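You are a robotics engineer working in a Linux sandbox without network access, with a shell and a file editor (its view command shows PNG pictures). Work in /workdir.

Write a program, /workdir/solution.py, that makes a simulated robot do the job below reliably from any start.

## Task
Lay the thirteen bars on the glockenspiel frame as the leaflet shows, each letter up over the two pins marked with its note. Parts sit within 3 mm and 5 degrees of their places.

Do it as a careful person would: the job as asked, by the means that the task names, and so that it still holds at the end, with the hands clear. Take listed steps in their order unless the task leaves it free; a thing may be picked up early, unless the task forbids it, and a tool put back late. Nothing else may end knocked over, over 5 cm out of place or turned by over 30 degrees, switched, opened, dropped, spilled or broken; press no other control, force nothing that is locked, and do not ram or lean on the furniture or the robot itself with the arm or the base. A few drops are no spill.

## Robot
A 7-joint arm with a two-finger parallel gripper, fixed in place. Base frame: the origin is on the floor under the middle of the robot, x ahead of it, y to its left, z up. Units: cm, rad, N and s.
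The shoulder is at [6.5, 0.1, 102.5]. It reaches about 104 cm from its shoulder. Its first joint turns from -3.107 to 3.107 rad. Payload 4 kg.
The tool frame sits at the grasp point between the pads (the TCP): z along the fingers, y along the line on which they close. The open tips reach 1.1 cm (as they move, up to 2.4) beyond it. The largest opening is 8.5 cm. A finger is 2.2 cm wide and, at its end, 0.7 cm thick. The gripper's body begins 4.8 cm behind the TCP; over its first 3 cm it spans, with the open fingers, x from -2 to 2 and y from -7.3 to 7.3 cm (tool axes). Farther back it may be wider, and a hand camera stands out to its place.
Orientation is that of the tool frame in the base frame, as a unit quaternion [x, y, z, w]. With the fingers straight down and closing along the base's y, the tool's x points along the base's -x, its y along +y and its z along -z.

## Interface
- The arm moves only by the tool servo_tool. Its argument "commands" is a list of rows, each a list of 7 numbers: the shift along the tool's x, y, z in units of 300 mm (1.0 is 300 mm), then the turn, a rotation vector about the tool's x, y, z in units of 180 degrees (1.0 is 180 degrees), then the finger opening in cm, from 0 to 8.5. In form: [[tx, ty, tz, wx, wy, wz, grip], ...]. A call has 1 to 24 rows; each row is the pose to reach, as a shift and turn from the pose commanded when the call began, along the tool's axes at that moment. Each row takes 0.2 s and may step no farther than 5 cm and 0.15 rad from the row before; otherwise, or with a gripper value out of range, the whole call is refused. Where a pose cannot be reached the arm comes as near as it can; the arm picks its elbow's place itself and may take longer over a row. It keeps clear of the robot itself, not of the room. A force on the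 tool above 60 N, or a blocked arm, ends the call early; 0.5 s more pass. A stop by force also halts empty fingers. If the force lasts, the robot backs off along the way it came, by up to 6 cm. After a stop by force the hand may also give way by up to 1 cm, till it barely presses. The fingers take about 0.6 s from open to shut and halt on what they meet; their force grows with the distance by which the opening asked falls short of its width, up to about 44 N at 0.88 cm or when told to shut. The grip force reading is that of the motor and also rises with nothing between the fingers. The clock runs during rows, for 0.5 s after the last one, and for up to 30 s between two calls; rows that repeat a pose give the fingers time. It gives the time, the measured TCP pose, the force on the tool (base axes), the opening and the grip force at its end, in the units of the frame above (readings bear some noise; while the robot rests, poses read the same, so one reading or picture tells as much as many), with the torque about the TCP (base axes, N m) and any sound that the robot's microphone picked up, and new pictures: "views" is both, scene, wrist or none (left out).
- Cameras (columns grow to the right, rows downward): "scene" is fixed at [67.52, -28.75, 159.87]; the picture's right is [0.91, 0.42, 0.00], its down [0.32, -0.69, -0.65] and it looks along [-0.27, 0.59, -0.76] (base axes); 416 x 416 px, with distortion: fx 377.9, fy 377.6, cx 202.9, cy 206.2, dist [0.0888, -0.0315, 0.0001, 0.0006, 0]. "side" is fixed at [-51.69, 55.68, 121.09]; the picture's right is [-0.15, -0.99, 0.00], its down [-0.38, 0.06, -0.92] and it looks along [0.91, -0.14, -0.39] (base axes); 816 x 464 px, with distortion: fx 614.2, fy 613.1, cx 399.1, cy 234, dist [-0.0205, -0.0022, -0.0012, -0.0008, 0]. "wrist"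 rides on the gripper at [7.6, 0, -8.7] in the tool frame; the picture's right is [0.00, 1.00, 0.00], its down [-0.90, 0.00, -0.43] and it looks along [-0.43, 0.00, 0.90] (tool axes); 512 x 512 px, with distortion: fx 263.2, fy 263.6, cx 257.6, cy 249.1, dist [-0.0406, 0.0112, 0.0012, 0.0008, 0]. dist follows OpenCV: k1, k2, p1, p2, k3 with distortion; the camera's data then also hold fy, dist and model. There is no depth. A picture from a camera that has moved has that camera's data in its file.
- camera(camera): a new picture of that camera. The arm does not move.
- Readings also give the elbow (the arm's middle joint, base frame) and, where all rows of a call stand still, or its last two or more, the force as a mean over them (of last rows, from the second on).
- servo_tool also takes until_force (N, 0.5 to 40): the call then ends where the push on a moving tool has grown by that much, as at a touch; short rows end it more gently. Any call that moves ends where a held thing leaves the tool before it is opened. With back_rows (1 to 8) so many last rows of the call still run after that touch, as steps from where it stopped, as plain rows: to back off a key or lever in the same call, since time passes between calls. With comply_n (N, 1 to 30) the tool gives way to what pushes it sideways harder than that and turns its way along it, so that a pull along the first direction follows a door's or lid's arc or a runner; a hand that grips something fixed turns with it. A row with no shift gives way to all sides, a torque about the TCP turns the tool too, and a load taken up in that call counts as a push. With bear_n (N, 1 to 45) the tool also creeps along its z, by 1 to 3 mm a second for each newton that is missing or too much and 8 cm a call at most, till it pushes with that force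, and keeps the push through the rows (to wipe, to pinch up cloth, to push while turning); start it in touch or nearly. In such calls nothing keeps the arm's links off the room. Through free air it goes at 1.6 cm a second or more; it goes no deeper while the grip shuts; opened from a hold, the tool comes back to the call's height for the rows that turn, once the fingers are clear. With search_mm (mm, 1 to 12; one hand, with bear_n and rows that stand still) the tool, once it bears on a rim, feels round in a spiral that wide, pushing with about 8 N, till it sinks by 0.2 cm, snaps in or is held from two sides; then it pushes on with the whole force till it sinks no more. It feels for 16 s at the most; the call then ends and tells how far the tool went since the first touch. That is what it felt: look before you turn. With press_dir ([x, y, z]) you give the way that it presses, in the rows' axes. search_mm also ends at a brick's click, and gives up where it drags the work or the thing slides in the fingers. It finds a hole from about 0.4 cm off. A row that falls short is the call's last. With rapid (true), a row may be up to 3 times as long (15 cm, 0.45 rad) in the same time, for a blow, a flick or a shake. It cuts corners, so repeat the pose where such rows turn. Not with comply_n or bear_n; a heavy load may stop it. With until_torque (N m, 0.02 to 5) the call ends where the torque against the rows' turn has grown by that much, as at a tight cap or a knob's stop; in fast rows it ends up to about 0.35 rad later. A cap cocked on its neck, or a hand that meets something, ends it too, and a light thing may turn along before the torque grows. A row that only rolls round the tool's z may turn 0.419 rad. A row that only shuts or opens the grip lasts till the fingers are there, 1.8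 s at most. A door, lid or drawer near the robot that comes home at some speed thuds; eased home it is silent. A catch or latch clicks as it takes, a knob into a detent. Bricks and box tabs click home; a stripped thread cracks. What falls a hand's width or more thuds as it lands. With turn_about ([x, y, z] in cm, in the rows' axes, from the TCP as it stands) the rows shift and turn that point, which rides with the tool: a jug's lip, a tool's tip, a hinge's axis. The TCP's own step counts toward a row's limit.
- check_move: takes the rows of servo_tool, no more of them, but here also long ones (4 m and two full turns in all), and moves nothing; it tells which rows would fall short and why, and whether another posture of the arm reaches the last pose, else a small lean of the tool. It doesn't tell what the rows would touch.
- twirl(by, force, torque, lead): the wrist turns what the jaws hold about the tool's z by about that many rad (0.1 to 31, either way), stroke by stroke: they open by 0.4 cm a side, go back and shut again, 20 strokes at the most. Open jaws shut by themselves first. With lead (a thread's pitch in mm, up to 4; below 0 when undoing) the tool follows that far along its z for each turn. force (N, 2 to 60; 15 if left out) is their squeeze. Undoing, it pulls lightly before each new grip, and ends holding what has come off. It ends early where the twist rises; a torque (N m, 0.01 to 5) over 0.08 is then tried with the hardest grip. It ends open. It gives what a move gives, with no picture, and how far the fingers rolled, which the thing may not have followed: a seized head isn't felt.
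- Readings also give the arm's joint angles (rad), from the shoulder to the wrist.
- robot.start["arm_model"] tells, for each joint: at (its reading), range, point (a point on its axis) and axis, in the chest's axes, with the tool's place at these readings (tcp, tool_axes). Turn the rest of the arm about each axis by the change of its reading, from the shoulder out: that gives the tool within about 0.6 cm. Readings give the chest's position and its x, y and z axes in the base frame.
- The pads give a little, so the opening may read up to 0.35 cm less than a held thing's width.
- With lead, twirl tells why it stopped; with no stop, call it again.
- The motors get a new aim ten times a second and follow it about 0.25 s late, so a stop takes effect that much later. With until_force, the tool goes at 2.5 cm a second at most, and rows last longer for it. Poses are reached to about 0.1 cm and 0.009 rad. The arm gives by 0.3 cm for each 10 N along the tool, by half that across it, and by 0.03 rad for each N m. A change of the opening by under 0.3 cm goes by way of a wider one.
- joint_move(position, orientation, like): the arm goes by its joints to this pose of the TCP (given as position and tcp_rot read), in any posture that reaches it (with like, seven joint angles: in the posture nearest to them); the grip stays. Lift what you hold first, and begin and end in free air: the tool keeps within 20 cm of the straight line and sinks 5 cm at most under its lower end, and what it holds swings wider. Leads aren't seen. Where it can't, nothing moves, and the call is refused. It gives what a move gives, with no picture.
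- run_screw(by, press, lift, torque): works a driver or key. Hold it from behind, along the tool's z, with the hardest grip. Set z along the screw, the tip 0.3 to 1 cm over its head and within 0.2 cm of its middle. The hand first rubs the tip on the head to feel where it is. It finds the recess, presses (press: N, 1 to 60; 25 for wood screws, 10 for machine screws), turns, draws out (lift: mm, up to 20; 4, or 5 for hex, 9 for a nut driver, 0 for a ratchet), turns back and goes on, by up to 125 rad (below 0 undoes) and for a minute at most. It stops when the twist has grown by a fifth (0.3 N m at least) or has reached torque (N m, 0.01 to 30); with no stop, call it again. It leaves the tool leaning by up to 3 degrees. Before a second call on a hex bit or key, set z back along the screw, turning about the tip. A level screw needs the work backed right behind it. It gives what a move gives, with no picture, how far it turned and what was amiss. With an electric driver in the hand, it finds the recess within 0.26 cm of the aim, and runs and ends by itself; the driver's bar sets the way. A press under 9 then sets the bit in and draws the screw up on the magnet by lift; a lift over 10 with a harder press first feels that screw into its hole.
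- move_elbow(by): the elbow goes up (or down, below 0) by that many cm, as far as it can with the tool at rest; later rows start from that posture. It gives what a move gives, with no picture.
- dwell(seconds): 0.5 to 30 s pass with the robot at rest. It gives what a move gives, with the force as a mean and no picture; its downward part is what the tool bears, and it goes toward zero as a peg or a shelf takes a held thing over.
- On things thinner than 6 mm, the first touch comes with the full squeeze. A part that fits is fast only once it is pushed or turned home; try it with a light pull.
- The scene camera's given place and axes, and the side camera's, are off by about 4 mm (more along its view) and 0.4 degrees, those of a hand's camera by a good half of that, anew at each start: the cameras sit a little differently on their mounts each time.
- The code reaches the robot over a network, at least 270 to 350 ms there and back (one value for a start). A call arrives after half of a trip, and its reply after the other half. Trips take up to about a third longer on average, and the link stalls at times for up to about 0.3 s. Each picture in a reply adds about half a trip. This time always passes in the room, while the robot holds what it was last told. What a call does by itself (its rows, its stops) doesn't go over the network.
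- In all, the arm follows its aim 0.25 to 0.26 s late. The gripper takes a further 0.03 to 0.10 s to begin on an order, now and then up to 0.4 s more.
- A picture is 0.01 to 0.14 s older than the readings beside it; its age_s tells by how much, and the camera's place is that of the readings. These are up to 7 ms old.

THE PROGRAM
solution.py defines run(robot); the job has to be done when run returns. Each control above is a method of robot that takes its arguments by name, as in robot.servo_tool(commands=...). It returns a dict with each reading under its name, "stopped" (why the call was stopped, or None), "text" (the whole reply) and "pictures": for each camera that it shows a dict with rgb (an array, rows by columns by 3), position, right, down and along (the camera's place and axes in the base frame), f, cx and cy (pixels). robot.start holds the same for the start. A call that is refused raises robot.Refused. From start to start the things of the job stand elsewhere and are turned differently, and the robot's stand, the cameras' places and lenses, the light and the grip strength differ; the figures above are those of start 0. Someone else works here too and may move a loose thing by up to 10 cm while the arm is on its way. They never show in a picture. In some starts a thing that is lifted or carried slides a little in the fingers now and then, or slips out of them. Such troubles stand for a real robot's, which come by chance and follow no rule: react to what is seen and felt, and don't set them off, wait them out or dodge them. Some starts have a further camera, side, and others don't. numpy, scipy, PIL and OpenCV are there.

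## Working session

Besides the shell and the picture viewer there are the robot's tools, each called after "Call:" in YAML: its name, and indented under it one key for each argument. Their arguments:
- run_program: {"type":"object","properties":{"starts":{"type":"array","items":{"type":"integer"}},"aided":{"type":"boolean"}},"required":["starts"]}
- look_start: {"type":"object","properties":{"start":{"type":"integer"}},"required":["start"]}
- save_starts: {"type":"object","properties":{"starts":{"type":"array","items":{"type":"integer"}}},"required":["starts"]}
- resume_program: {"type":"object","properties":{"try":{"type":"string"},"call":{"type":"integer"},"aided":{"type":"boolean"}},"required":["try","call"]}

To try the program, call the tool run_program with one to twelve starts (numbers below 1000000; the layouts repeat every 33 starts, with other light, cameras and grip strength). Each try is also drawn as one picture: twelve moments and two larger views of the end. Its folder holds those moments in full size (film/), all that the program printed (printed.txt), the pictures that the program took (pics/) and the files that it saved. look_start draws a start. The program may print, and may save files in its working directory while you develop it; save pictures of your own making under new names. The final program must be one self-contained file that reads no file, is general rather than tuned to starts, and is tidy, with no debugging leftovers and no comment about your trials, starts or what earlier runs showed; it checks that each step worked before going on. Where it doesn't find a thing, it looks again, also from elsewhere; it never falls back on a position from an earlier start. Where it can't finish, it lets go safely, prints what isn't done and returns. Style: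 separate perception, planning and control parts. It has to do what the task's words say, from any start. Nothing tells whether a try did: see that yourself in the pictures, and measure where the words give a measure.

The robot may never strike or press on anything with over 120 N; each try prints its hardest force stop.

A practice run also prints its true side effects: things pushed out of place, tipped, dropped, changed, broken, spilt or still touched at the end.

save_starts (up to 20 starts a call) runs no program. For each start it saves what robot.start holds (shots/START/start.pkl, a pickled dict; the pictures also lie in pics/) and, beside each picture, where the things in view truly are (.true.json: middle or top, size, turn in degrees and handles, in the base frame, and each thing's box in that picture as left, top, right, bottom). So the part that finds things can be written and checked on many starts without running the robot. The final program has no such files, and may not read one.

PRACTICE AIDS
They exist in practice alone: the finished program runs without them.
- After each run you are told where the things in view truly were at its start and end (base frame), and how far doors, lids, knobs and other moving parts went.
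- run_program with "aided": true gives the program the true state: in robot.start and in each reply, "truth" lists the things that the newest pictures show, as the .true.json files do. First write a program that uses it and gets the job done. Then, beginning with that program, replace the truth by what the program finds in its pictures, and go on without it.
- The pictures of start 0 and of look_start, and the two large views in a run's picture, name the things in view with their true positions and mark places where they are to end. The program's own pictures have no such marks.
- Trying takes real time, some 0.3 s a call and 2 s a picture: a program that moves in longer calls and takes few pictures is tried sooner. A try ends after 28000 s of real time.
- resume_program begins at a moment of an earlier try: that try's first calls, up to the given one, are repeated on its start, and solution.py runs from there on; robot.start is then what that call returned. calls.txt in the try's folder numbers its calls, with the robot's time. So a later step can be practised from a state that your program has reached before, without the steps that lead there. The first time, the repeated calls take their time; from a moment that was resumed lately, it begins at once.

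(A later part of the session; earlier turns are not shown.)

Call:
run_program:
  starts: [8123,9240,10357,11474,12591,137708,248825,359942,471059,582176,693293,904410]
  aided: false

```text
start 8123: the program ran to its end; ended at 369 s after 167 calls; force stops 0; side effects: none; picture: runs/041_start8123/film.png
truly, at the start (base frame, cm): natural note bar middle [9.5, 58.5, 77.9], turned -54.0 degrees; sharp note bar middle [14.7, 52.4, 77.9], turned -53.0 degrees; natural note bar middle [69.8, 2.9, 77.9], turned -34.0 degrees; sharp note bar middle [54.0, 13.1, 77.9], turned -32.0 degrees; natural note bar middle [4.8, 65.1, 77.9], turned -54.0 degrees; natural note bar middle [58.2, 10.9, 77.9], turned -35.0 degrees; sharp note bar middle [19.4, 45.9, 77.9], turned -51.0 degrees; natural note bar middle [12.2, 55.6, 77.9], turned -50.0 degrees; sharp note bar middle [65.9, 5.6, 77.9], turned -37.0 degrees; natural note bar middle [50.1, 15.7, 77.9], turned -35.0 degrees; sharp note bar middle [7.3, 61.9, 77.9], turned -51.0 degrees; natural note bar middle [62.1, 8.2, 77.9], turned -32.0 degrees; natural note bar middle [17.0, 49.0, 77.9], turned -54.0 degrees; glockenspiel frame middle [42.4, 42.4, 77.9], turned -45.0 degrees; bar rest middle [12.2, 55.6, 76.8], turned -52.0 degrees; glockenspiel leaflet middle [54.1, 62.6, 89.3], turned -45.0 degrees
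truly, at the end (base frame, cm): natural note bar middle [31.0, 45.7, 78.8], turned -45.0 degrees; sharp note bar middle [40.1, 52.7, 78.8], turned -45.0 degrees; natural note bar middle [33.3, 43.9, 78.8], turned -45.0 degrees; sharp note bar middle [42.0, 50.4, 78.8], turned -46.0 degrees; natural note bar middle [35.5, 42.0, 78.8], turned -45.0 degrees; natural note bar middle [37.7, 40.1, 78.8], turned -45.0 degrees; sharp note bar middle [45.7, 46.1, 78.8], turned -45.0 degrees; natural note bar middle [39.9, 38.2, 78.8], turned -45.0 degrees; sharp note bar middle [47.6, 43.8, 78.8], turned -45.0 degrees; natural note bar middle [42.1, 36.3, 78.8], turned -45.0 degrees; sharp note bar middle [49.5, 41.5, 78.8], turned -45.0 degrees; natural note bar middle [44.4, 34.5, 78.8], turned -44.0 degrees; natural note bar middle [46.7, 32.4, 78.8], turned -45.0 degrees; glockenspiel frame middle [42.3, 42.5, 77.9], turned -45.0 degrees; drive pedal footswitch middle [60.7, 30.3, 80.6], slid to -0.0 (shut 0.0, open 0.2); drive gain knob middle [64.6, 36.6, 80.3], turned to 135.0 degrees (shut 0.0, open 270.0)
truly, parts that move: drive pedal footswitch slides from 0 (shut) to 2 (open) mm: -0 at the start, -0 to -0 on the way, -0 at the end; drive gain knob turns from 0 (shut) to 270 (open) degrees: 135 at the start, 135 to 135 on the way, 135 at the end; metronome switch turns from -12 (shut) to 12 (open) degrees: -12 at the start, -12 to -12 on the way, -12 at the end; tempo dial turns from 0 (shut) to 270 (open) degrees: 67.5 at the start, 67.5 to 67.5 on the way, 67.5 at the end; echo pedal footswitch slides from 0 (shut) to 2 (open) mm: -0 at the start, -0 to -0 on the way, -0 at the end
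All thirteen bars lie on their pins.

start 9240: the program ran to its end; ended at 371 s after 172 calls; force stops 0; side effects: none; picture: runs/041_start9240/film.png
truly, at the start (base frame, cm): natural note bar middle [13.7, 63.8, 77.9], turned -57.0 degrees; sharp note bar middle [18.6, 57.4, 77.9], turned -55.0 degrees; natural note bar middle [73.0, 5.1, 77.9], turned -43.0 degrees; sharp note bar middle [59.1, 17.6, 77.9], turned -42.0 degrees; natural note bar middle [9.3, 70.5, 77.9], turned -57.0 degrees; natural note bar middle [62.9, 14.8, 77.9], turned -45.0 degrees; sharp note bar middle [23.1, 50.7, 77.9], turned -54.0 degrees; natural note bar middle [16.3, 60.7, 77.9], turned -52.0 degrees; sharp note bar middle [69.7, 8.3, 77.9], turned -46.0 degrees; natural note bar middle [55.6, 20.9, 77.9], turned -44.0 degrees; sharp note bar middle [11.6, 67.3, 77.9], turned -54.0 degrees; natural note bar middle [66.3, 11.6, 77.9], turned -42.0 degrees; natural note bar middle [20.7, 54.0, 77.9], turned -57.0 degrees; bar rest middle [16.3, 60.7, 76.8], turned -55.0 degrees; metronome switch middle [28.7, 73.3, 79.2], turned to -12.0 degrees (shut -12.0, open 12.0)
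truly, at the end (base frame, cm): natural note bar middle [38.1, 45.8, 78.8], turned -45.0 degrees; sharp note bar middle [47.2, 52.9, 78.8], turned -45.0 degrees; natural note bar middle [40.4, 43.9, 78.8], turned -44.0 degrees; sharp note bar middle [49.0, 50.4, 78.8], turned -45.0 degrees; natural note bar middle [42.5, 42.1, 78.8], turned -45.0 degrees; natural note bar middle [44.7, 40.2, 78.8], turned -45.0 degrees; sharp note bar middle [52.9, 46.1, 78.8], turned -45.0 degrees; natural note bar middle [46.9, 38.3, 78.8], turned -45.0 degrees; sharp note bar middle [54.6, 44.0, 78.8], turned -45.0 degrees; natural note bar middle [49.2, 36.5, 78.8], turned -45.0 degrees; sharp note bar middle [56.6, 41.5, 78.8], turned -45.0 degrees; natural note bar middle [51.5, 34.5, 78.8], turned -45.0 degrees; natural note bar middle [53.6, 32.5, 78.8], turned -45.0 degrees; glockenspiel frame middle [49.3, 42.6, 77.9], turned -45.0 degrees; drive pedal footswitch middle [67.8, 30.3, 80.6], slid to -0.0 (shut 0.0, open 0.2); drive gain knob middle [71.7, 36.6, 80.3], turned to 135.0 degrees (shut 0.0, open 270.0)
truly, parts that move: metronome switch turns from -12 (shut) to 12 (open) degrees: -12 at the start, -12 to -12 on the way, -12 at the end; drive pedal footswitch slides from 0 (shut) to 2 (open) mm: -0 at the start, -0 to -0 on the way, -0 at the end; drive gain knob turns from 0 (shut) to 270 (open) degrees: 135 at the start, 135 to 135 on the way, 135 at the end; tempo dial turns from 0 (shut) to 270 (open) degrees: 67.5 at the start, 67.5 to 67.5 on the way, 67.5 at the end; echo pedal footswitch slides from 0 (shut) to 2 (open) mm: -0 at the start, -0 to -0 on the way, -0 at the end
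All thirteen bars lie on their pins.

start 10357: the program ran to its end; ended at 373 s after 171 calls; force stops 0; side effects: none; picture: runs/041_start10357/film.png
truly, at the start (base frame, cm): natural note bar middle [19.5, 62.0, 77.9], turned -40.0 degrees; sharp note bar middle [26.0, 57.3, 77.9], turned -38.0 degrees; natural note bar middle [78.2, 6.2, 77.9], turned -50.0 degrees; sharp note bar middle [65.8, 20.4, 77.9], turned -48.0 degrees; natural note bar middle [13.3, 67.1, 77.9], turned -40.0 degrees; natural note bar middle [69.3, 17.1, 77.9], turned -51.0 degrees; sharp note bar middle [32.2, 52.2, 77.9], turned -37.0 degrees; natural note bar middle [22.9, 59.8, 77.9], turned -35.0 degrees; sharp note bar middle [75.2, 9.9, 77.9], turned -53.0 degrees; natural note bar middle [62.8, 24.0, 77.9], turned -51.0 degrees; sharp note bar middle [16.5, 64.7, 77.9], turned -37.0 degrees; natural note bar middle [72.2, 13.5, 77.9], turned -48.0 degrees; natural note bar middle [29.1, 54.6, 77.9], turned -40.0 degrees; glockenspiel frame middle [53.0, 46.0, 77.9], turned -45.0 degrees; bar rest middle [22.9, 59.8, 76.8], turned -38.0 degrees
truly, at the end (base frame, cm): natural note bar middle [41.6, 49.4, 78.8], turned -45.0 degrees; sharp note bar middle [50.6, 56.3, 78.8], turned -45.0 degrees; natural note bar middle [43.8, 47.5, 78.8], turned -45.0 degrees; sharp note bar middle [52.6, 54.0, 78.8], turned -45.0 degrees; natural note bar middle [45.9, 45.6, 78.8], turned -45.0 degrees; natural note bar middle [48.2, 43.7, 78.8], turned -45.0 degrees; sharp note bar middle [56.3, 49.7, 78.8], turned -45.0 degrees; natural note bar middle [50.4, 41.8, 78.8], turned -45.0 degrees; sharp note bar middle [58.1, 47.5, 78.8], turned -45.0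 degrees; natural note bar middle [52.8, 39.9, 78.8], turned -46.0 degrees; sharp note bar middle [60.1, 45.1, 78.8], turned -45.0 degrees; natural note bar middle [54.8, 38.1, 78.8], turned -45.0 degrees; natural note bar middle [57.1, 36.0, 78.8], turned -45.0 degrees; glockenspiel frame middle [52.8, 46.2, 77.9], turned -45.0 degrees; drive pedal footswitch middle [71.4, 33.9, 80.6], slid to -0.0 (shut 0.0, open 0.2); drive gain knob middle [75.2, 40.1, 80.3], turned to 135.0 degrees (shut 0.0, open 270.0)
truly, parts that move: drive pedal footswitch slides from 0 (shut) to 2 (open) mm: -0 at the start, -0 to -0 on the way, -0 at the end; drive gain knob turns from 0 (shut) to 270 (open) degrees: 135 at the start, 135 to 135 on the way, 135 at the end; echo pedal footswitch slides from 0 (shut) to 2 (open) mm: -0 at the start, -0 to -0 on the way, -0 at the end; metronome switch turns from -12 (shut) to 12 (open) degrees: -12 at the start, -12 to -12 on the way, -12 at the end; tempo dial turns from 0 (shut) to 270 (open) degrees: 67.5 at the start, 67.5 to 67.5 on the way, 67.5 at the end
All thirteen bars lie on their pins.

start 11474: the program ran to its end; ended at 362 s after 163 calls; force stops 0; side effects: none; picture: runs/041_start11474/film.png
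truly, at the start (base frame, cm): natural note bar middle [5.5, 61.5, 77.9], turned -42.0 degrees; sharp note bar middle [11.9, 56.6, 77.9], turned -41.0 degrees; natural note bar middle [61.7, 8.7, 77.9], turned -44.0 degrees; sharp note bar middle [47.8, 21.4, 77.9], turned -42.0 degrees; natural note bar middle [-0.5, 66.9, 77.9], turned -42.0 degrees; natural note bar middle [51.6, 18.6, 77.9], turned -45.0 degrees; sharp note bar middle [17.8, 51.2, 77.9], turned -39.0 degrees; natural note bar middle [8.8, 59.2, 77.9], turned -38.0 degrees; sharp note bar middle [58.3, 12.0, 77.9], turned -47.0 degrees; natural note bar middle [44.4, 24.7, 77.9], turned -45.0 degrees; sharp note bar middle [2.6, 64.3, 77.9], turned -39.0 degrees; natural note bar middle [54.9, 15.3, 77.9], turned -42.0 degrees; natural note bar middle [14.7, 53.8, 77.9], turned -42.0 degrees; bar rest middle [8.8, 59.2, 76.8], turned -40.0 degrees
truly, at the end (base frame, cm): natural note bar middle [27.4, 49.3, 78.8], turned -45.0 degrees; sharp note bar middle [36.5, 56.4, 78.8], turned -45.0 degrees; natural note bar middle [29.6, 47.5, 78.8], turned -45.0 degrees; sharp note bar middle [38.4, 54.0, 78.8], turned -45.0 degrees; natural note bar middle [31.8, 45.6, 78.8], turned -45.0 degrees; natural note bar middle [34.0, 43.7, 78.8], turned -45.0 degrees; sharp note bar middle [42.1, 49.7, 78.8], turned -45.0 degrees; natural note bar middle [36.4, 41.8, 78.8], turned -45.0 degrees; sharp note bar middle [44.0, 47.5, 78.8], turned -45.0 degrees; natural note bar middle [38.5, 40.0, 78.8], turned -45.0 degrees; sharp note bar middle [45.9, 45.1, 78.8], turned -45.0 degrees; natural note bar middle [40.7, 38.1, 78.8], turned -45.0 degrees; natural note bar middle [42.9, 36.0, 78.8], turned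 -45.0 degrees; glockenspiel frame middle [38.7, 46.2, 77.9], turned -45.0 degrees; drive pedal footswitch middle [57.2, 33.9, 80.6], slid to -0.0 (shut 0.0, open 0.2); drive gain knob middle [61.1, 40.2, 80.3], turned to 135.0 degrees (shut 0.0, open 270.0)
truly, parts that move: drive pedal footswitch slides from 0 (shut) to 2 (open) mm: -0 at the start, -0 to -0 on the way, -0 at the end; drive gain knob turns from 0 (shut) to 270 (open) degrees: 135 at the start, 135 to 135 on the way, 135 at the end; echo pedal footswitch slides from 0 (shut) to 2 (open) mm: -0 at the start, -0 to -0 on the way, -0 at the end; metronome switch turns from -12 (shut) to 12 (open) degrees: -12 at the start, -12 to -12 on the way, -12 at the end; tempo dial turns from 0 (shut) to 270 (open) degrees: 67.5 at the start, 67.5 to 67.5 on the way, 67.5 at the end
All thirteen bars lie on their pins.

start 12591: the program ran to its end; ended at 358 s after 159 calls; force stops 0; side effects: none; picture: runs/041_start12591/film.png
truly, at the start (base frame, cm): natural note bar middle [17.0, 58.3, 77.9], turned -44.0 degrees; sharp note bar middle [23.2, 53.2, 77.9], turned -42.0 degrees; natural note bar middle [75.7, 0.7, 77.9], turned -41.0 degrees; sharp note bar middle [61.3, 12.8, 77.9], turned -39.0 degrees; natural note bar middle [11.1, 63.8, 77.9], turned -44.0 degrees; natural note bar middle [65.2, 10.1, 77.9], turned -42.0 degrees; sharp note bar middle [29.1, 47.6, 77.9], turned -41.0 degrees; natural note bar middle [20.2, 55.8, 77.9], turned -39.0 degrees; sharp note bar middle [72.2, 3.8, 77.9], turned -44.0 degrees; natural note bar middle [57.7, 15.9, 77.9], turned -42.0 degrees; sharp note bar middle [14.2, 61.2, 77.9], turned -41.0 degrees; natural note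 bar middle [68.7, 7.0, 77.9], turned -39.0 degrees; natural note bar middle [26.1, 50.3, 77.9], turned -44.0 degrees; drive pedal footswitch middle [67.8, 30.3, 80.6], slid to -0.0 (shut 0.0, open 0.2); glockenspiel frame middle [49.5, 42.4, 77.9], turned -45.0 degrees; bar rest middle [66.7, 8.3, 76.8], turned -42.0 degrees
truly, at the end (base frame, cm): natural note bar middle [38.0, 45.7, 78.8], turned -45.0 degrees; sharp note bar middle [47.2, 52.8, 78.8], turned -45.0 degrees; natural note bar middle [40.2, 43.9, 78.8], turned -45.0 degrees; sharp note bar middle [49.1, 50.5, 78.8], turned -46.0 degrees; natural note bar middle [42.6, 42.1, 78.8], turned -45.0 degrees; natural note bar middle [44.7, 40.2, 78.8], turned -45.0 degrees; sharp note bar middle [52.8, 46.2, 78.8], turned -45.0 degrees; natural note bar middle [47.0, 38.3, 78.8], turned -45.0 degrees; sharp note bar middle [54.6, 43.9, 78.8], turned -45.0 degrees; natural note bar middle [49.1, 36.4, 78.8], turned -45.0 degrees; sharp note bar middle [56.6, 41.6, 78.8], turned -45.0 degrees; natural note bar middle [51.3, 34.5, 78.8], turned -45.0 degrees; natural note bar middle [53.5, 32.3, 78.8], turned -45.0 degrees; glockenspiel frame middle [49.3, 42.6, 77.9], turned -45.0 degrees; drive pedal footswitch middle [67.8, 30.3, 80.6], slid to -0.0 (shut 0.0, open 0.2); drive gain knob middle [71.7, 36.6, 80.3], turned to 135.0 degrees (shut 0.0, open 270.0)
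truly, parts that move: drive pedal footswitch slides from 0 (shut) to 2 (open) mm: -0 at the start, -0 to -0 on the way, -0 at the end; drive gain knob turns from 0 (shut) to 270 (open) degrees: 135 at the start, 135 to 135 on the way, 135 at the end; echo pedal footswitch slides from 0 (shut) to 2 (open) mm: -0 at the start, -0 to -0 on the way, -0 at the end; metronome switch turns from -12 (shut) to 12 (open) degrees: -12 at the start, -12 to -12 on the way, -12 at the end; tempo dial turns from 0 (shut) to 270 (open) degrees: 67.5 at the start, 67.5 to 67.5 on the way, 67.5 at the end
All thirteen bars lie on their pins.

start 137708: the program ran to its end; ended at 383 s after 173 calls; force stops 0; side effects: none; picture: runs/041_start137708/film.png
truly, at the start (base frame, cm): natural note bar middle [20.4, 60.9, 77.9], turned -40.0 degrees; sharp note bar middle [26.9, 56.2, 77.9], turned -39.0 degrees; natural note bar middle [82.5, 5.4, 77.9], turned -43.0 degrees; sharp note bar middle [68.5, 18.0, 77.9], turned -41.0 degrees; natural note bar middle [14.2, 66.1, 77.9], turned -40.0 degrees; natural note bar middle [72.4, 15.2, 77.9], turned -44.0 degrees; sharp note bar middle [33.1, 51.0, 77.9], turned -37.0 degrees; natural note bar middle [23.7, 58.6, 77.9], turned -36.0 degrees; sharp note bar middle [79.1, 8.7, 77.9], turned -46.0 degrees; natural note bar middle [65.1, 21.2, 77.9], turned -44.0 degrees; sharp note bar middle [17.4, 63.6, 77.9], turned -37.0 degrees; natural note bar middle [75.8, 11.9, 77.9], turned -41.0 degrees; natural note bar middle [29.9, 53.4, 77.9], turned -40.0 degrees; glockenspiel frame middle [56.6, 42.4, 77.9], turned -45.0 degrees; bar rest middle [73.8, 13.3, 76.8], turned -44.0 degrees; drive pedal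 footswitch middle [74.9, 30.3, 80.6], slid to -0.0 (shut 0.0, open 0.2)
truly, at the end (base frame, cm): natural note bar middle [45.1, 45.8, 78.8], turned -45.0 degrees; sharp note bar middle [54.2, 52.8, 78.8], turned -45.0 degrees; natural note bar middle [47.4, 44.0, 78.8], turned -45.0 degrees; sharp note bar middle [56.2, 50.4, 78.8], turned -45.0 degrees; natural note bar middle [49.7, 42.0, 78.8], turned -45.0 degrees; natural note bar middle [51.8, 40.0, 78.8], turned -45.0 degrees; sharp note bar middle [59.8, 46.0, 78.8], turned -45.0 degrees; natural note bar middle [54.0, 38.3, 78.8], turned -45.0 degrees; sharp note bar middle [61.6, 43.8, 78.8], turned -45.0 degrees; natural note bar middle [56.2, 36.4, 78.8], turned -45.0 degrees; sharp note bar middle [63.6, 41.5, 78.8], turned -45.0 degrees; natural note bar middle [58.4, 34.5, 78.8], turned -45.0 degrees; natural note bar middle [60.6, 32.3, 78.8], turned -45.0 degrees; glockenspiel frame middle [56.4, 42.6, 77.9], turned -45.0 degrees; drive pedal footswitch middle [74.9, 30.3, 80.6], slid to -0.0 (shut 0.0, open 0.2); drive gain knob middle [78.8, 36.6, 80.3], turned to 135.0 degrees (shut 0.0, open 270.0)
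truly, parts that move: drive pedal footswitch slides from 0 (shut) to 2 (open) mm: -0 at the start, -0 to -0 on the way, -0 at the end; drive gain knob turns from 0 (shut) to 270 (open) degrees: 135 at the start, 135 to 135 on the way, 135 at the end; echo pedal footswitch slides from 0 (shut) to 2 (open) mm: -0 at the start, -0 to -0 on the way, -0 at the end; metronome switch turns from -12 (shut) to 12 (open) degrees: -12 at the start, -12 to -12 on the way, -12 at the end; tempo dial turns from 0 (shut) to 270 (open) degrees: 67.5 at the start, 67.5 to 67.5 on the way, 67.5 at the end
All thirteen bars lie on their pins.

start 248825: the program ran to its end; ended at 367 s after 168 calls; force stops 0; side effects: none; picture: runs/041_start248825/film.png
truly, at the start (base frame, cm): natural note bar middle [9.5, 58.5, 77.9], turned -54.0 degrees; sharp note bar middle [14.7, 52.4, 77.9], turned -53.0 degrees; natural note bar middle [69.8, 2.9, 77.9], turned -34.0 degrees; sharp note bar middle [54.0, 13.1, 77.9], turned -32.0 degrees; natural note bar middle [4.8, 65.1, 77.9], turned -54.0 degrees; natural note bar middle [58.2, 10.9, 77.9], turned -35.0 degrees; sharp note bar middle [19.5, 45.9, 77.9], turned -51.0 degrees; natural note bar middle [12.2, 55.6, 77.9], turned -50.0 degrees; sharp note bar middle [65.9, 5.6, 77.9], turned -37.0 degrees; natural note bar middle [50.1, 15.7, 77.9], turned -35.0 degrees; sharp note bar middle [7.3, 61.9, 77.9], turned -51.0 degrees; natural note bar middle [62.1, 8.2, 77.9], turned -32.0 degrees; natural note bar middle [17.0, 49.0, 77.9], turned -54.0 degrees; bar rest middle [60.0, 9.3, 76.8], turned -35.0 degrees; drive pedal footswitch middle [60.7, 30.3, 80.6], slid to -0.0 (shut 0.0, open 0.2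); echo pedal footswitch middle [69.2, 21.8, 80.6], slid to -0.0 (shut 0.0, open 0.2)
truly, at the end (base frame, cm): natural note bar middle [31.0, 45.7, 78.8], turned -45.0 degrees; sharp note bar middle [40.1, 52.8, 78.8], turned -45.0 degrees; natural note bar middle [33.3, 43.9, 78.8], turned -45.0 degrees; sharp note bar middle [42.1, 50.4, 78.8], turned -45.0 degrees; natural note bar middle [35.5, 42.1, 78.8], turned -45.0 degrees; natural note bar middle [37.7, 40.2, 78.8], turned -45.0 degrees; sharp note bar middle [45.7, 46.1, 78.8], turned -45.0 degrees; natural note bar middle [40.0, 38.3, 78.8], turned -45.0 degrees; sharp note bar middle [47.6, 43.9, 78.8], turned -45.0 degrees; natural note bar middle [42.1, 36.4, 78.8], turned -45.0 degrees; sharp note bar middle [49.6, 41.5, 78.8], turned -45.0 degrees; natural note bar middle [44.3, 34.5, 78.8], turned -45.0 degrees; natural note bar middle [46.5, 32.5, 78.8], turned -45.0 degrees; glockenspiel frame middle [42.3, 42.6, 77.9], turned -45.0 degrees; drive pedal footswitch middle [60.7, 30.3, 80.6], slid to -0.0 (shut 0.0, open 0.2); drive gain knob middle [64.6, 36.6, 80.3], turned to 135.0 degrees (shut 0.0, open 270.0)
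truly, parts that move: drive pedal footswitch slides from 0 (shut) to 2 (open) mm: -0 at the start, -0 to -0 on the way, -0 at the end; echo pedal footswitch slides from 0 (shut) to 2 (open) mm: -0 at the start, -0 to -0 on the way, -0 at the end; drive gain knob turns from 0 (shut) to 270 (open) degrees: 135 at the start, 135 to 135 on the way, 135 at the end; tempo dial turns from 0 (shut) to 270 (open) degrees: 67.5 at the start, 67.5 to 67.5 on the way, 67.5 at the end; metronome switch turns from -12 (shut) to 12 (open) degrees: -12 at the start, -12 to -12 on the way, -12 at the end
All thirteen bars lie on their pins.

start 359942: the program ran to its end; ended at 361 s after 170 calls; force stops 0; side effects: none; picture: runs/041_start359942/film.png
truly, at the start (base frame, cm): natural note bar middle [20.5, 68.4, 77.9], turned -44.0 degrees; sharp note bar middle [26.8, 63.3, 77.9], turned -42.0 degrees; natural note bar middle [72.9, 11.5, 77.9], turned -51.0 degrees; sharp note bar middle [60.8, 25.9, 77.9], turned -50.0 degrees; natural note bar middle [14.7, 74.0, 77.9], turned -44.0 degrees; natural note bar middle [64.2, 22.6, 77.9], turned -53.0 degrees; sharp note bar middle [32.6, 57.8, 77.9], turned -41.0 degrees; natural note bar middle [23.8, 66.0, 77.9], turned -39.0 degrees; sharp note bar middle [70.0, 15.2, 77.9], turned -54.0 degrees; natural note bar middle [57.9, 29.6, 77.9], turned -53.0 degrees; sharp note bar middle [17.7, 71.3, 77.9], turned -41.0 degrees; natural note bar middle [67.1, 18.9, 77.9], turned -50.0 degrees; natural note bar middle [29.6, 60.4, 77.9], turned -44.0 degrees
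truly, at the end (base frame, cm): natural note bar middle [41.7, 56.4, 78.8], turned -45.0 degrees; sharp note bar middle [50.7, 63.5, 78.8], turned -45.0 degrees; natural note bar middle [43.9, 54.6, 78.8], turned -45.0 degrees; sharp note bar middle [52.6, 61.0, 78.8], turned -45.0 degrees; natural note bar middle [46.1, 52.8, 78.8], turned -45.0 degrees; natural note bar middle [48.3, 50.8, 78.8], turned -45.0 degrees; sharp note bar middle [56.3, 56.6, 78.8], turned -45.0 degrees; natural note bar middle [50.5, 49.0, 78.8], turned -45.0 degrees; sharp note bar middle [58.1, 54.5, 78.8], turned -45.0 degrees; natural note bar middle [52.7, 47.1, 78.8], turned -45.0 degrees; sharp note bar middle [60.1, 52.2, 78.8], turned -45.0 degrees; natural note bar middle [54.8, 45.2, 78.8], turned -45.0 degrees; natural note bar middle [57.1, 43.2, 78.8], turned -46.0 degrees; glockenspiel frame middle [52.8, 53.2, 77.9], turned -45.0 degrees; drive pedal footswitch middle [71.4, 40.9, 80.6], slid to -0.0 (shut 0.0, open 0.2); drive gain knob middle [75.2, 47.2, 80.3], turned to 135.0 degrees (shut 0.0, open 270.0)
truly, parts that move: drive pedal footswitch slides from 0 (shut) to 2 (open) mm: -0 at the start, -0 to -0 on the way, -0 at the end; drive gain knob turns from 0 (shut) to 270 (open) degrees: 135 at the start, 135 to 135 on the way, 135 at the end; echo pedal footswitch slides from 0 (shut) to 2 (open) mm: -0 at the start, -0 to -0 on the way, -0 at the end; tempo dial turns from 0 (shut) to 270 (open) degrees: 67.5 at the start, 67.5 to 67.5 on the way, 67.5 at the end; metronome switch turns from -12 (shut) to 12 (open) degrees: -12 at the start, -12 to -12 on the way, -12 at the end
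All thirteen bars lie on their pins.

start 471059: the program ran to its end; ended at 375 s after 165 calls; force stops 0; side effects: none; picture: runs/041_start471059/film.png
truly, at the start (base frame, cm): natural note bar middle [10.4, 58.9, 77.9], turned -57.0 degrees; sharp note bar middle [15.3, 52.4, 77.9], turned -55.0 degrees; natural note bar middle [70.7, 2.2, 77.9], turned -36.0 degrees; sharp note bar middle [55.3, 13.0, 77.9], turned -35.0 degrees; natural note bar middle [6.0, 65.6, 77.9], turned -57.0 degrees; natural note bar middle [59.4, 10.6, 77.9], turned -38.0 degrees; sharp note bar middle [19.7, 45.7, 77.9], turned -54.0 degrees; natural note bar middle [13.0, 55.7, 77.9], turned -52.0 degrees; sharp note bar middle [67.0, 5.0, 77.9], turned -39.0 degrees; natural note bar middle [51.5, 15.8, 77.9], turned -38.0 degrees; sharp note bar middle [8.3, 62.3, 77.9], turned -54.0 degrees; natural note bar middle [63.2, 7.8, 77.9], turned -35.0 degrees; natural note bar middle [17.4, 49.0, 77.9], turned -57.0 degrees; bar rest middle [13.0, 55.7, 76.8], turned -55.0 degrees; glockenspiel frame middle [42.4, 42.4, 77.9], turned -45.0 degrees; tempo dial middle [26.1, 70.4, 79.5], turned to 67.5 degrees (shut 0.0, open 270.0)
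truly, at the end (base frame, cm): natural note bar middle [31.1, 45.7, 78.8], turned -45.0 degrees; sharp note bar middle [40.2, 52.8, 78.8], turned -45.0 degrees; natural note bar middle [33.3, 43.8, 78.8], turned -45.0 degrees; sharp note bar middle [42.1, 50.3, 78.8], turned -45.0 degrees; natural note bar middle [35.7, 42.0, 78.8], turned -45.0 degrees; natural note bar middle [37.7, 40.0, 78.8], turned -45.0 degrees; sharp note bar middle [45.8, 46.1, 78.8], turned -45.0 degrees; natural note bar middle [39.9, 38.2, 78.8], turned -45.0 degrees; sharp note bar middle [47.6, 43.8, 78.8], turned -45.0 degrees; natural note bar middle [42.4, 36.2, 78.8], turned -45.0 degrees; sharp note bar middle [49.6, 41.4, 78.8], turned -44.0 degrees; natural note bar middle [44.4, 34.5, 78.8], turned -45.0 degrees; natural note bar middle [46.6, 32.3, 78.8], turned -44.0 degrees; glockenspiel frame middle [42.4, 42.5, 77.9], turned -45.0 degrees; drive pedal footswitch middle [60.7, 30.3, 80.6], slid to -0.0 (shut 0.0, open 0.2); drive gain knob middle [64.6, 36.6, 80.3], turned to 135.0 degrees (shut 0.0, open 270.0)
truly, parts that move: tempo dial turns from 0 (shut) to 270 (open) degrees: 67.5 at the start, 67.5 to 67.5 on the way, 67.5 at the end; drive pedal footswitch slides from 0 (shut) to 2 (open) mm: -0 at the start, -0 to -0 on the way, -0 at the end; drive gain knob turns from 0 (shut) to 270 (open) degrees: 135 at the start, 135 to 135 on the way, 135 at the end; metronome switch turns from -12 (shut) to 12 (open) degrees: -12 at the start, -12 to -12 on the way, -12 at the end; echo pedal footswitch slides from 0 (shut) to 2 (open) mm: -0 at the start, -0 to -0 on the way, -0 at the end
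All thirteen bars lie on their pins.

start 582176: the program ran to its end; ended at 355 s after 168 calls; force stops 0; side effects: none; picture: runs/041_start582176/film.png
truly, at the start (base frame, cm): natural note bar middle [5.5, 61.5, 77.9], turned -42.0 degrees; sharp note bar middle [11.9, 56.6, 77.9], turned -41.0 degrees; natural note bar middle [61.7, 8.7, 77.9], turned -44.0 degrees; sharp note bar middle [47.8, 21.4, 77.9], turned -42.0 degrees; natural note bar middle [-0.5, 66.9, 77.9], turned -42.0 degrees; natural note bar middle [51.6, 18.6, 77.9], turned -45.0 degrees; sharp note bar middle [17.8, 51.2, 77.9], turned -39.0 degrees; natural note bar middle [8.8, 59.2, 77.9], turned -38.0 degrees; sharp note bar middle [58.3, 12.0, 77.9], turned -47.0 degrees; natural note bar middle [44.4, 24.7, 77.9], turned -45.0 degrees; sharp note bar middle [2.6, 64.3, 77.9], turned -39.0 degrees; natural note bar middle [54.9, 15.3, 77.9], turned -42.0 degrees; natural note bar middle [14.7, 53.8, 77.9], turned -42.0 degrees; bar rest middle [8.8, 59.2, 76.8], turned -40.0 degrees; tempo dial middle [22.6, 73.9, 79.5], turned to 67.5 degrees (shut 0.0, open 270.0); metronome switch middle [18.2, 76.8, 79.2], turned to -12.0 degrees (shut -12.0, open 12.0)
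truly, at the end (base frame, cm): natural note bar middle [27.4, 49.4, 78.8], turned -45.0 degrees; sharp note bar middle [36.5, 56.4, 78.8], turned -45.0 degrees; natural note bar middle [29.7, 47.5, 78.8], turned -45.0 degrees; sharp note bar middle [38.4, 53.9, 78.8], turned -45.0 degrees; natural note bar middle [31.9, 45.6, 78.8], turned -45.0 degrees; natural note bar middle [34.1, 43.8, 78.8], turned -45.0 degrees; sharp note bar middle [42.2, 49.7, 78.8], turned -45.0 degrees; natural note bar middle [36.3, 41.9, 78.8], turned -45.0 degrees; sharp note bar middle [44.0, 47.5, 78.8], turned -45.0 degrees; natural note bar middle [38.5, 40.0, 78.8], turned -45.0 degrees; sharp note bar middle [45.9, 45.1, 78.8], turned -45.0 degrees; natural note bar middle [40.7, 38.2, 78.8], turned -45.0 degrees; natural note bar middle [43.0, 36.0, 78.8], turned -46.0 degrees; glockenspiel frame middle [38.7, 46.2, 77.9], turned -45.0 degrees; drive pedal footswitch middle [57.2, 33.9, 80.6], slid to -0.0 (shut 0.0, open 0.2); drive gain knob middle [61.1, 40.2, 80.3], turned to 135.0 degrees (shut 0.0, open 270.0)
truly, parts that move: tempo dial turns from 0 (shut) to 270 (open) degrees: 67.5 at the start, 67.5 to 67.5 on the way, 67.5 at the end; metronome switch turns from -12 (shut) to 12 (open) degrees: -12 at the start, -12 to -12 on the way, -12 at the end; drive pedal footswitch slides from 0 (shut) to 2 (open) mm: -0 at the start, -0 to -0 on the way, -0 at the end; drive gain knob turns from 0 (shut) to 270 (open) degrees: 135 at the start, 135 to 135 on the way, 135 at the end; echo pedal footswitch slides from 0 (shut) to 2 (open) mm: -0 at the start, -0 to -0 on the way, -0 at the end
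All thirteen bars lie on their pins.

start 693293: the program ran to its end; ended at 360 s after 164 calls; force stops 0; side effects: none; picture: runs/041_start693293/film.png
truly, at the start (base frame, cm): natural note bar middle [22.1, 65.7, 77.9], turned -46.0 degrees; sharp note bar middle [28.2, 60.4, 77.9], turned -44.0 degrees; natural note bar middle [82.0, 9.8, 77.9], turned -34.0 degrees; sharp note bar middle [66.2, 20.1, 77.9], turned -33.0 degrees; natural note bar middle [16.5, 71.5, 77.9], turned -46.0 degrees; natural note bar middle [70.4, 17.9, 77.9], turned -36.0 degrees; sharp note bar middle [33.8, 54.7, 77.9], turned -43.0 degrees; natural note bar middle [25.3, 63.2, 77.9], turned -41.0 degrees; sharp note bar middle [78.1, 12.5, 77.9], turned -37.0 degrees; natural note bar middle [62.4, 22.7, 77.9], turned -36.0 degrees; sharp note bar middle [19.4, 68.7, 77.9], turned -43.0 degrees; natural note bar middle [74.3, 15.2, 77.9], turned -33.0 degrees; natural note bar middle [30.9, 57.5, 77.9], turned -46.0 degrees; bar rest middle [25.3, 63.2, 76.8], turned -43.0 degrees; glockenspiel frame middle [56.6, 49.5, 77.9], turned -45.0 degrees
truly, at the end (base frame, cm): natural note bar middle [45.2, 52.9, 78.8], turned -45.0 degrees; sharp note bar middle [54.3, 59.8, 78.8], turned -45.0 degrees; natural note bar middle [47.4, 51.1, 78.8], turned -45.0 degrees; sharp note bar middle [56.3, 57.5, 78.8], turned -45.0 degrees; natural note bar middle [49.7, 49.2, 78.8], turned -45.0 degrees; natural note bar middle [51.8, 47.2, 78.8], turned -46.0 degrees; sharp note bar middle [59.9, 53.1, 78.8], turned -45.0 degrees; natural note bar middle [54.0, 45.3, 78.8], turned -46.0 degrees; sharp note bar middle [61.6, 50.8, 78.8], turned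 -45.0 degrees; natural note bar middle [56.1, 43.4, 78.8], turned -45.0 degrees; sharp note bar middle [63.6, 48.4, 78.8], turned -45.0 degrees; natural note bar middle [58.4, 41.6, 78.8], turned -45.0 degrees; natural note bar middle [60.6, 39.5, 78.8], turned -45.0 degrees; glockenspiel frame middle [56.4, 49.6, 77.9], turned -45.0 degrees; drive pedal footswitch middle [74.9, 37.4, 80.6], slid to -0.0 (shut 0.0, open 0.2); drive gain knob middle [78.8, 43.7, 80.3], turned to 135.0 degrees (shut 0.0, open 270.0)
truly, parts that move: drive pedal footswitch slides from 0 (shut) to 2 (open) mm: -0 at the start, -0 to -0 on the way, -0 at the end; drive gain knob turns from 0 (shut) to 270 (open) degrees: 135 at the start, 135 to 135 on the way, 135 at the end; metronome switch turns from -12 (shut) to 12 (open) degrees: -12 at the start, -12 to -12 on the way, -12 at the end; tempo dial turns from 0 (shut) to 270 (open) degrees: 67.5 at the start, 67.5 to 67.5 on the way, 67.5 at the end; echo pedal footswitch slides from 0 (shut) to 2 (open) mm: -0 at the start, -0 to -0 on the way, -0 at the end
All thirteen bars lie on their pins.

start 904410: the program ran to its end; ended at 374 s after 170 calls; force stops 0; side effects: none; picture: runs/041_start904410/film.png
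truly, at the start (base frame, cm): natural note bar middle [11.1, 60.2, 77.9], turned -41.0 degrees; sharp note bar middle [17.6, 55.4, 77.9], turned -40.0 degrees; natural note bar middle [65.8, -2.6, 77.9], turned -57.0 degrees; sharp note bar middle [55.2, 12.9, 77.9], turned -55.0 degrees; natural note bar middle [5.1, 65.5, 77.9], turned -41.0 degrees; natural note bar middle [58.3, 9.3, 77.9], turned -58.0 degrees; sharp note bar middle [23.6, 50.0, 77.9], turned -38.0 degrees; natural note bar middle [14.4, 57.9, 77.9], turned -37.0 degrees; sharp note bar middle [63.3, 1.3, 77.9], turned -60.0 degrees; natural note bar middle [52.7, 16.9, 77.9], turned -58.0 degrees; sharp note bar middle [8.2, 63.0, 77.9], turned -38.0 degrees; natural note bar middle [60.8, 5.3, 77.9], turned -55.0 degrees; natural note bar middle [20.5, 52.6, 77.9], turned -41.0 degrees; bar rest middle [14.4, 57.9, 76.8], turned -39.0 degrees; tempo dial middle [29.6, 66.8, 79.5], turned to 67.5 degrees (shut 0.0, open 270.0); glockenspiel frame middle [46.0, 38.9, 77.9], turned -45.0 degrees
truly, at the end (base frame, cm): natural note bar middle [34.6, 42.2, 78.8], turned -44.0 degrees; sharp note bar middle [43.5, 49.3, 78.8], turned -45.0 degrees; natural note bar middle [36.6, 40.3, 78.8], turned -45.0 degrees; sharp note bar middle [45.4, 46.9, 78.8], turned -45.0 degrees; natural note bar middle [39.0, 38.6, 78.8], turned -45.0 degrees; natural note bar middle [41.2, 36.7, 78.8], turned -45.0 degrees; sharp note bar middle [49.1, 42.6, 78.8], turned -45.0 degrees; natural note bar middle [43.3, 34.7, 78.8], turned -45.0 degrees; sharp note bar middle [50.9, 40.4, 78.8], turned -45.0 degrees; natural note bar middle [45.5, 32.9, 78.8], turned -45.0 degrees; sharp note bar middle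 [52.9, 38.1, 78.8], turned -45.0 degrees; natural note bar middle [47.9, 31.1, 78.8], turned -45.0 degrees; natural note bar middle [50.0, 29.0, 78.8], turned -45.0 degrees; glockenspiel frame middle [45.7, 39.1, 77.9], turned -45.0 degrees; drive pedal footswitch middle [64.3, 26.8, 80.6], slid to -0.0 (shut 0.0, open 0.2); drive gain knob middle [68.2, 33.1, 80.3], turned to 135.0 degrees (shut 0.0, open 270.0)
truly, parts that move: tempo dial turns from 0 (shut) to 270 (open) degrees: 67.5 at the start, 67.5 to 67.5 on the way, 67.5 at the end; drive pedal footswitch slides from 0 (shut) to 2 (open) mm: -0 at the start, -0 to -0 on the way, -0 at the end; drive gain knob turns from 0 (shut) to 270 (open) degrees: 135 at the start, 135 to 135 on the way, 135 at the end; metronome switch turns from -12 (shut) to 12 (open) degrees: -12 at the start, -12 to -12 on the way, -12 at the end; echo pedal footswitch slides from 0 (shut) to 2 (open) mm: -0 at the start, -0 to -0 on the way, -0 at the end
All thirteen bars lie on their pins.
```

```bash
cd /workdir && cmp solution.py dev/final_v7.py && echo same && wc -l solution.py && ls runs | tail -15 && ls runs/041_start904410 && ls dev
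```

```text
same
1499 solution.py
040_start21011
040_start29
040_start323637
041_start10357
041_start11474
041_start12591
041_start137708
041_start248825
041_start359942
041_start471059
041_start582176
041_start693293
041_start8123
041_start904410
041_start9240
calls.txt
film
film.png
pics
printed.txt
solution.py
a.png
aided1.py
aided2.py
aided3.py
b.png
build.sh
c.png
cal.pkl
cases.py
cases23.pkl
d.png
drop.py
drops.py
endcheck.py
ev.sh
exp4.py
explore_base.py
final_v4.py
final_v5.py
final_v6.py
final_v7.py
fit_frame.py
fit_pins.py
geo.py
joints.py
ld.py
lib.py
moved.py
scan.py
show.sh
sub.py
summ.py
t1.py
t10.py
t11.py
t12.py
t13.py
t14.py
t15.py
t16.py
t17.py
t18.py
t19.py
t2.py
t20.py
t3.py
t4.py
t5.py
t6.py
t7.py
t8.py
t9.py
truth.py
wrap.py
x5.npy
```

```bash
cd /workdir && cat runs/041_start904410/printed.txt; tail -3 runs/041_start904410/calls.txt; grep -n "open(\|truth\|imwrite\|pickle" solution.py
```

```text
All thirteen bars lie on their pins.
168 369.3 s servo_tool
169 371.6 s servo_tool
170 373.3 s servo_tool
1066:    def open(self, opening):
1336:                self.arm.open(BAR_WIDTH + 0.25)
1359:        self.arm.open(opening)
1381:        self.arm.open(BAR_WIDTH + 1.5)
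1390:        self.arm.open(0.0)
1415:            self.arm.open(min(self.arm.reply["finger_gap"] + 0.4, WIDE_OPEN))
```

```bash
cd /workdir && cat dev/endcheck.py; sed -n 1,110p solution.py; ls runs/041_start904410/film; for d in runs/041_*; do cmp $d/solution.py solution.py && cat $d/printed.txt; done
```

```text
import pickle,numpy as np,glob,sys
sys.path.insert(0,'/workdir/dev')
from final_v5 import *
np.set_printoptions(precision=2,suppress=True,linewidth=200)
def note_of(t): return min(SCALE,key=lambda n:abs(LENGTH[n]-max(t['size']))+9*(('#' in n)!=('sharp' in t['name'])))
S={n:[] for n in SCALE}; H=[]
for pat in sys.argv[1:]:
  for f in sorted(glob.glob(f'/workdir/runs/{pat}/log.pkl')):
    R=pickle.load(open(f,'rb')); T={}; F=[]
    for i,r in enumerate(R):
        for t in r.get('truth') or []:
            if 'note bar' in t['name']: T[note_of(t)]=t
            elif 'frame' in t['name']: T['frame']=t; F.append((i,np.array(t['centre']),t['yaw']))
    fr=level_pose(*T['frame']['centre'][:2],78.55,np.radians(T['frame']['yaw']))
    E=np.array([(T[n]['centre']-slot(fr,n).at)@fr.axes for n in SCALE])
    print(f.split('/')[-2],'worst %.2f'%np.linalg.norm(E,axis=1).max(),'mean',E.mean(0),'creep',(F[-1][1]-F[0][1])@fr.axes)
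    k=0
    for i,r in enumerate(R):
        if r['tag'].endswith('place/open'):
            a=[x for x in F if x[0]<i][-1]; b=[x for x in F if x[0]>i]
            tips=[]
            for j in (i-2,i-1,i,i+1):
                A=Rotation.from_quat(R[j]['tcp_rot']).as_matrix(); tips.append(fr.inner(np.array(R[j]['position'])+2.4*A[:,2]))
            tips=np.array(tips); d=tips[1:,:2]-tips[0,:2]
            H.append(d.ravel())
            if b and b[0][0]<i+5 and a[0]>i-7: S[LEAFLET_ORDER[k]].append(np.r_[((b[0][1]-a[1])@fr.axes)[:2],d.ravel()])
            k+=1
for n in LEAFLET_ORDER:
    if S[n]: print(n,len(S[n]),np.mean(S[n],0))
print('hand drift feel/open/rise',np.mean(H,0),np.std(H,0))
"""Lays the thirteen bars of a glockenspiel on their pins.

The file has four parts: what is known about the instrument and the hand,
perception, planning and control.  Lengths are in cm and angles in rad.
"""
from contextlib import contextmanager
from dataclasses import dataclass, replace
from functools import cached_property, lru_cache
from itertools import product
from typing import NamedTuple

import cv2
import numpy as np
from scipy.optimize import least_squares, linear_sum_assignment
from scipy.spatial.transform import Rotation

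# =============================================================================
# The instrument and the hand
# =============================================================================

SCALE = ["C", "C#", "D", "D#", "E", "F", "F#", "G", "G#", "A", "A#", "B", "C'"]
LEAFLET_ORDER = [n for n in SCALE if "#" in n] + [n for n in SCALE if "#" not in n]
LENGTH = {note: 11.2 * 2 ** (-step / 24) for step, note in enumerate(SCALE)}
BAR_WIDTH, BAR_THICKNESS = 2.0, 0.5
HOLE_RADIUS, HOLE_SHARE = 0.3, 0.276      # holes lie this share of the length off the middle

# Frame axes: x to the player's right, y away from the player, origin at the
# height of the felt on which the bars lie.
COLUMN = dict(zip(SCALE, [-3.5, -3, -2.5, -2, -1.5, -0.5, 0, 0.5, 1, 1.5, 2, 2.5, 3.5]))
COLUMN_PITCH = 2.9
RAILS = [(-0.024, -7.554, 0.124, 11.847), (-0.024, -2.368, 0.036, 11.759),    # x, y, turn,
         (-1.474, 2.284, -0.038, 8.859), (-1.468, 7.591, -0.129, 8.926)]      # half length
RAIL_HALF_WIDTH = 0.565
BOARD_HALF_SIZE = np.array([12.8, 11.4])
FELT_HEIGHT, PIN_HEIGHT = 2.6, 1.3        # felt over the desk, pins over the felt
RAIL_HEIGHT = 1.4                         # felt over the frame's board
REST_HEIGHT, MAT_HEIGHT = 1.7, 0.7        # a bar rest's rails and its mat, over the desk
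USUAL_DESK_HEIGHT = 76.0                  # a first guess; the height is then measured

LETTER_STROKES = {                        # polylines in a box 8 wide and 8 high
    "A": [[(0, 0), (4, 8), (8, 0)], [(1.3, 2.4), (6.7, 2.4)]],
    "B": [[(0, 0), (0, 8), (5, 8), (7, 7.2), (7, 5.2), (5, 4.2), (0, 4.2)],
          [(5, 4.2), (7.8, 3.2), (7.8, 1), (5, 0), (0, 0)]],
    "C": [[(7.7, 6.3), (6, 7.8), (3, 8), (0.8, 6.7), (0, 4), (0.8, 1.3), (3, 0), (6, 0.2), (8, 1.9)]],
    "D": [[(0, 0), (0, 8), (4, 8), (7, 6.7), (8, 4), (7, 1.3), (4, 0), (0, 0)]],
    "E": [[(7.7, 8), (0, 8), (0, 0), (8, 0)], [(0, 4.1), (7.2, 4.1)]],
    "F": [[(8, 8), (0, 8), (0, 0)], [(0, 3.8), (7.7, 3.8)]],
    "G": [[(7.7, 6.4), (6, 7.8), (3, 8), (0.8, 6.7), (0, 4), (0.8, 1.3), (3, 0), (6, 0.1),
           (8, 1.2), (8, 3.7), (4.6, 3.7)]],
    "#": [[(1.5, 0), (3.5, 8)], [(4.7, 0), (6.7, 8)], [(0, 2.4), (7.6, 2.4)], [(0.5, 5.6), (8, 5.6)]],
    "'": [[(4, 8), (4, 5.8)]],
}

TIP_LENGTH = 2.4                          # from the TCP to the ends of nearly shut fingers
FINGER_HALF_WIDTH, FINGER_THICKNESS = 1.1, 0.7
WRIST_TO_TIP = 33.35
WRIST_REACH = (27.0, 71.7)                # how near to the shoulder the wrist gets, and how far
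EASY_REACH = 67.5                         # this far out, the hand can still level a bar that has tipped in it
EASY_POSTURE = (0.3, 0, 1.5, 0, 1.3, 0)   # the joints after the first, with the elbow up and the hand down
UP = np.array([0.0, 0.0, 1.0])


def turn(axis, angle):
    """Rotation matrix for a turn about "x", "y" or "z"."""
    return Rotation.from_euler(axis, angle).as_matrix()


def unit(vector):
    return vector / (np.linalg.norm(vector) + 1e-9)


def wrap(angle):
    return (angle + np.pi) % (2 * np.pi) - np.pi


@dataclass(frozen=True, eq=False)
class Pose:
    """A place and a set of axes (the columns of `axes`)."""
    at: np.ndarray
    axes: np.ndarray

    def __matmul__(self, other):
        return Pose(self.outer(other.at), self.axes @ other.axes)

    def outer(self, points):
        return np.asarray(points) @ self.axes.T + self.at

    def inner(self, points):
        return (np.asarray(points) - self.at) @ self.axes

    def inverse(self):
        return Pose(-self.at @ self.axes, self.axes.T)

    def shifted(self, by):
        return Pose(self.at + by, self.axes)

    def nudged(self, change):
        """Moved by a shift and a rotation vector, both in its own axes."""
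        return self @ Pose(np.asarray(change[:3]), Rotation.from_rotvec(change[3:]).as_matrix())

    @property
    def heading(self):
        return np.arctan2(self.axes[1, 0], self.axes[0, 0])


@dataclass(frozen=True, eq=False)
class Bar:
    """A bar's x points to the top of its letter, its z out of the lettered face."""
    note: str
    pose: Pose
00_0s.png
01_23s.png
02_60s.png
03_77s.png
04_94s.png
05_118s.png
06_143s.png
07_186s.png
08_223s.png
09_264s.png
10_329s.png
11_374s.png
All thirteen bars lie on their pins.
All thirteen bars lie on their pins.
All thirteen bars lie on their pins.
All thirteen bars lie on their pins.
All thirteen bars lie on their pins.
All thirteen bars lie on their pins.
All thirteen bars lie on their pins.
All thirteen bars lie on their pins.
All thirteen bars lie on their pins.
All thirteen bars lie on their pins.
All thirteen bars lie on their pins.
All thirteen bars lie on their pins.
```

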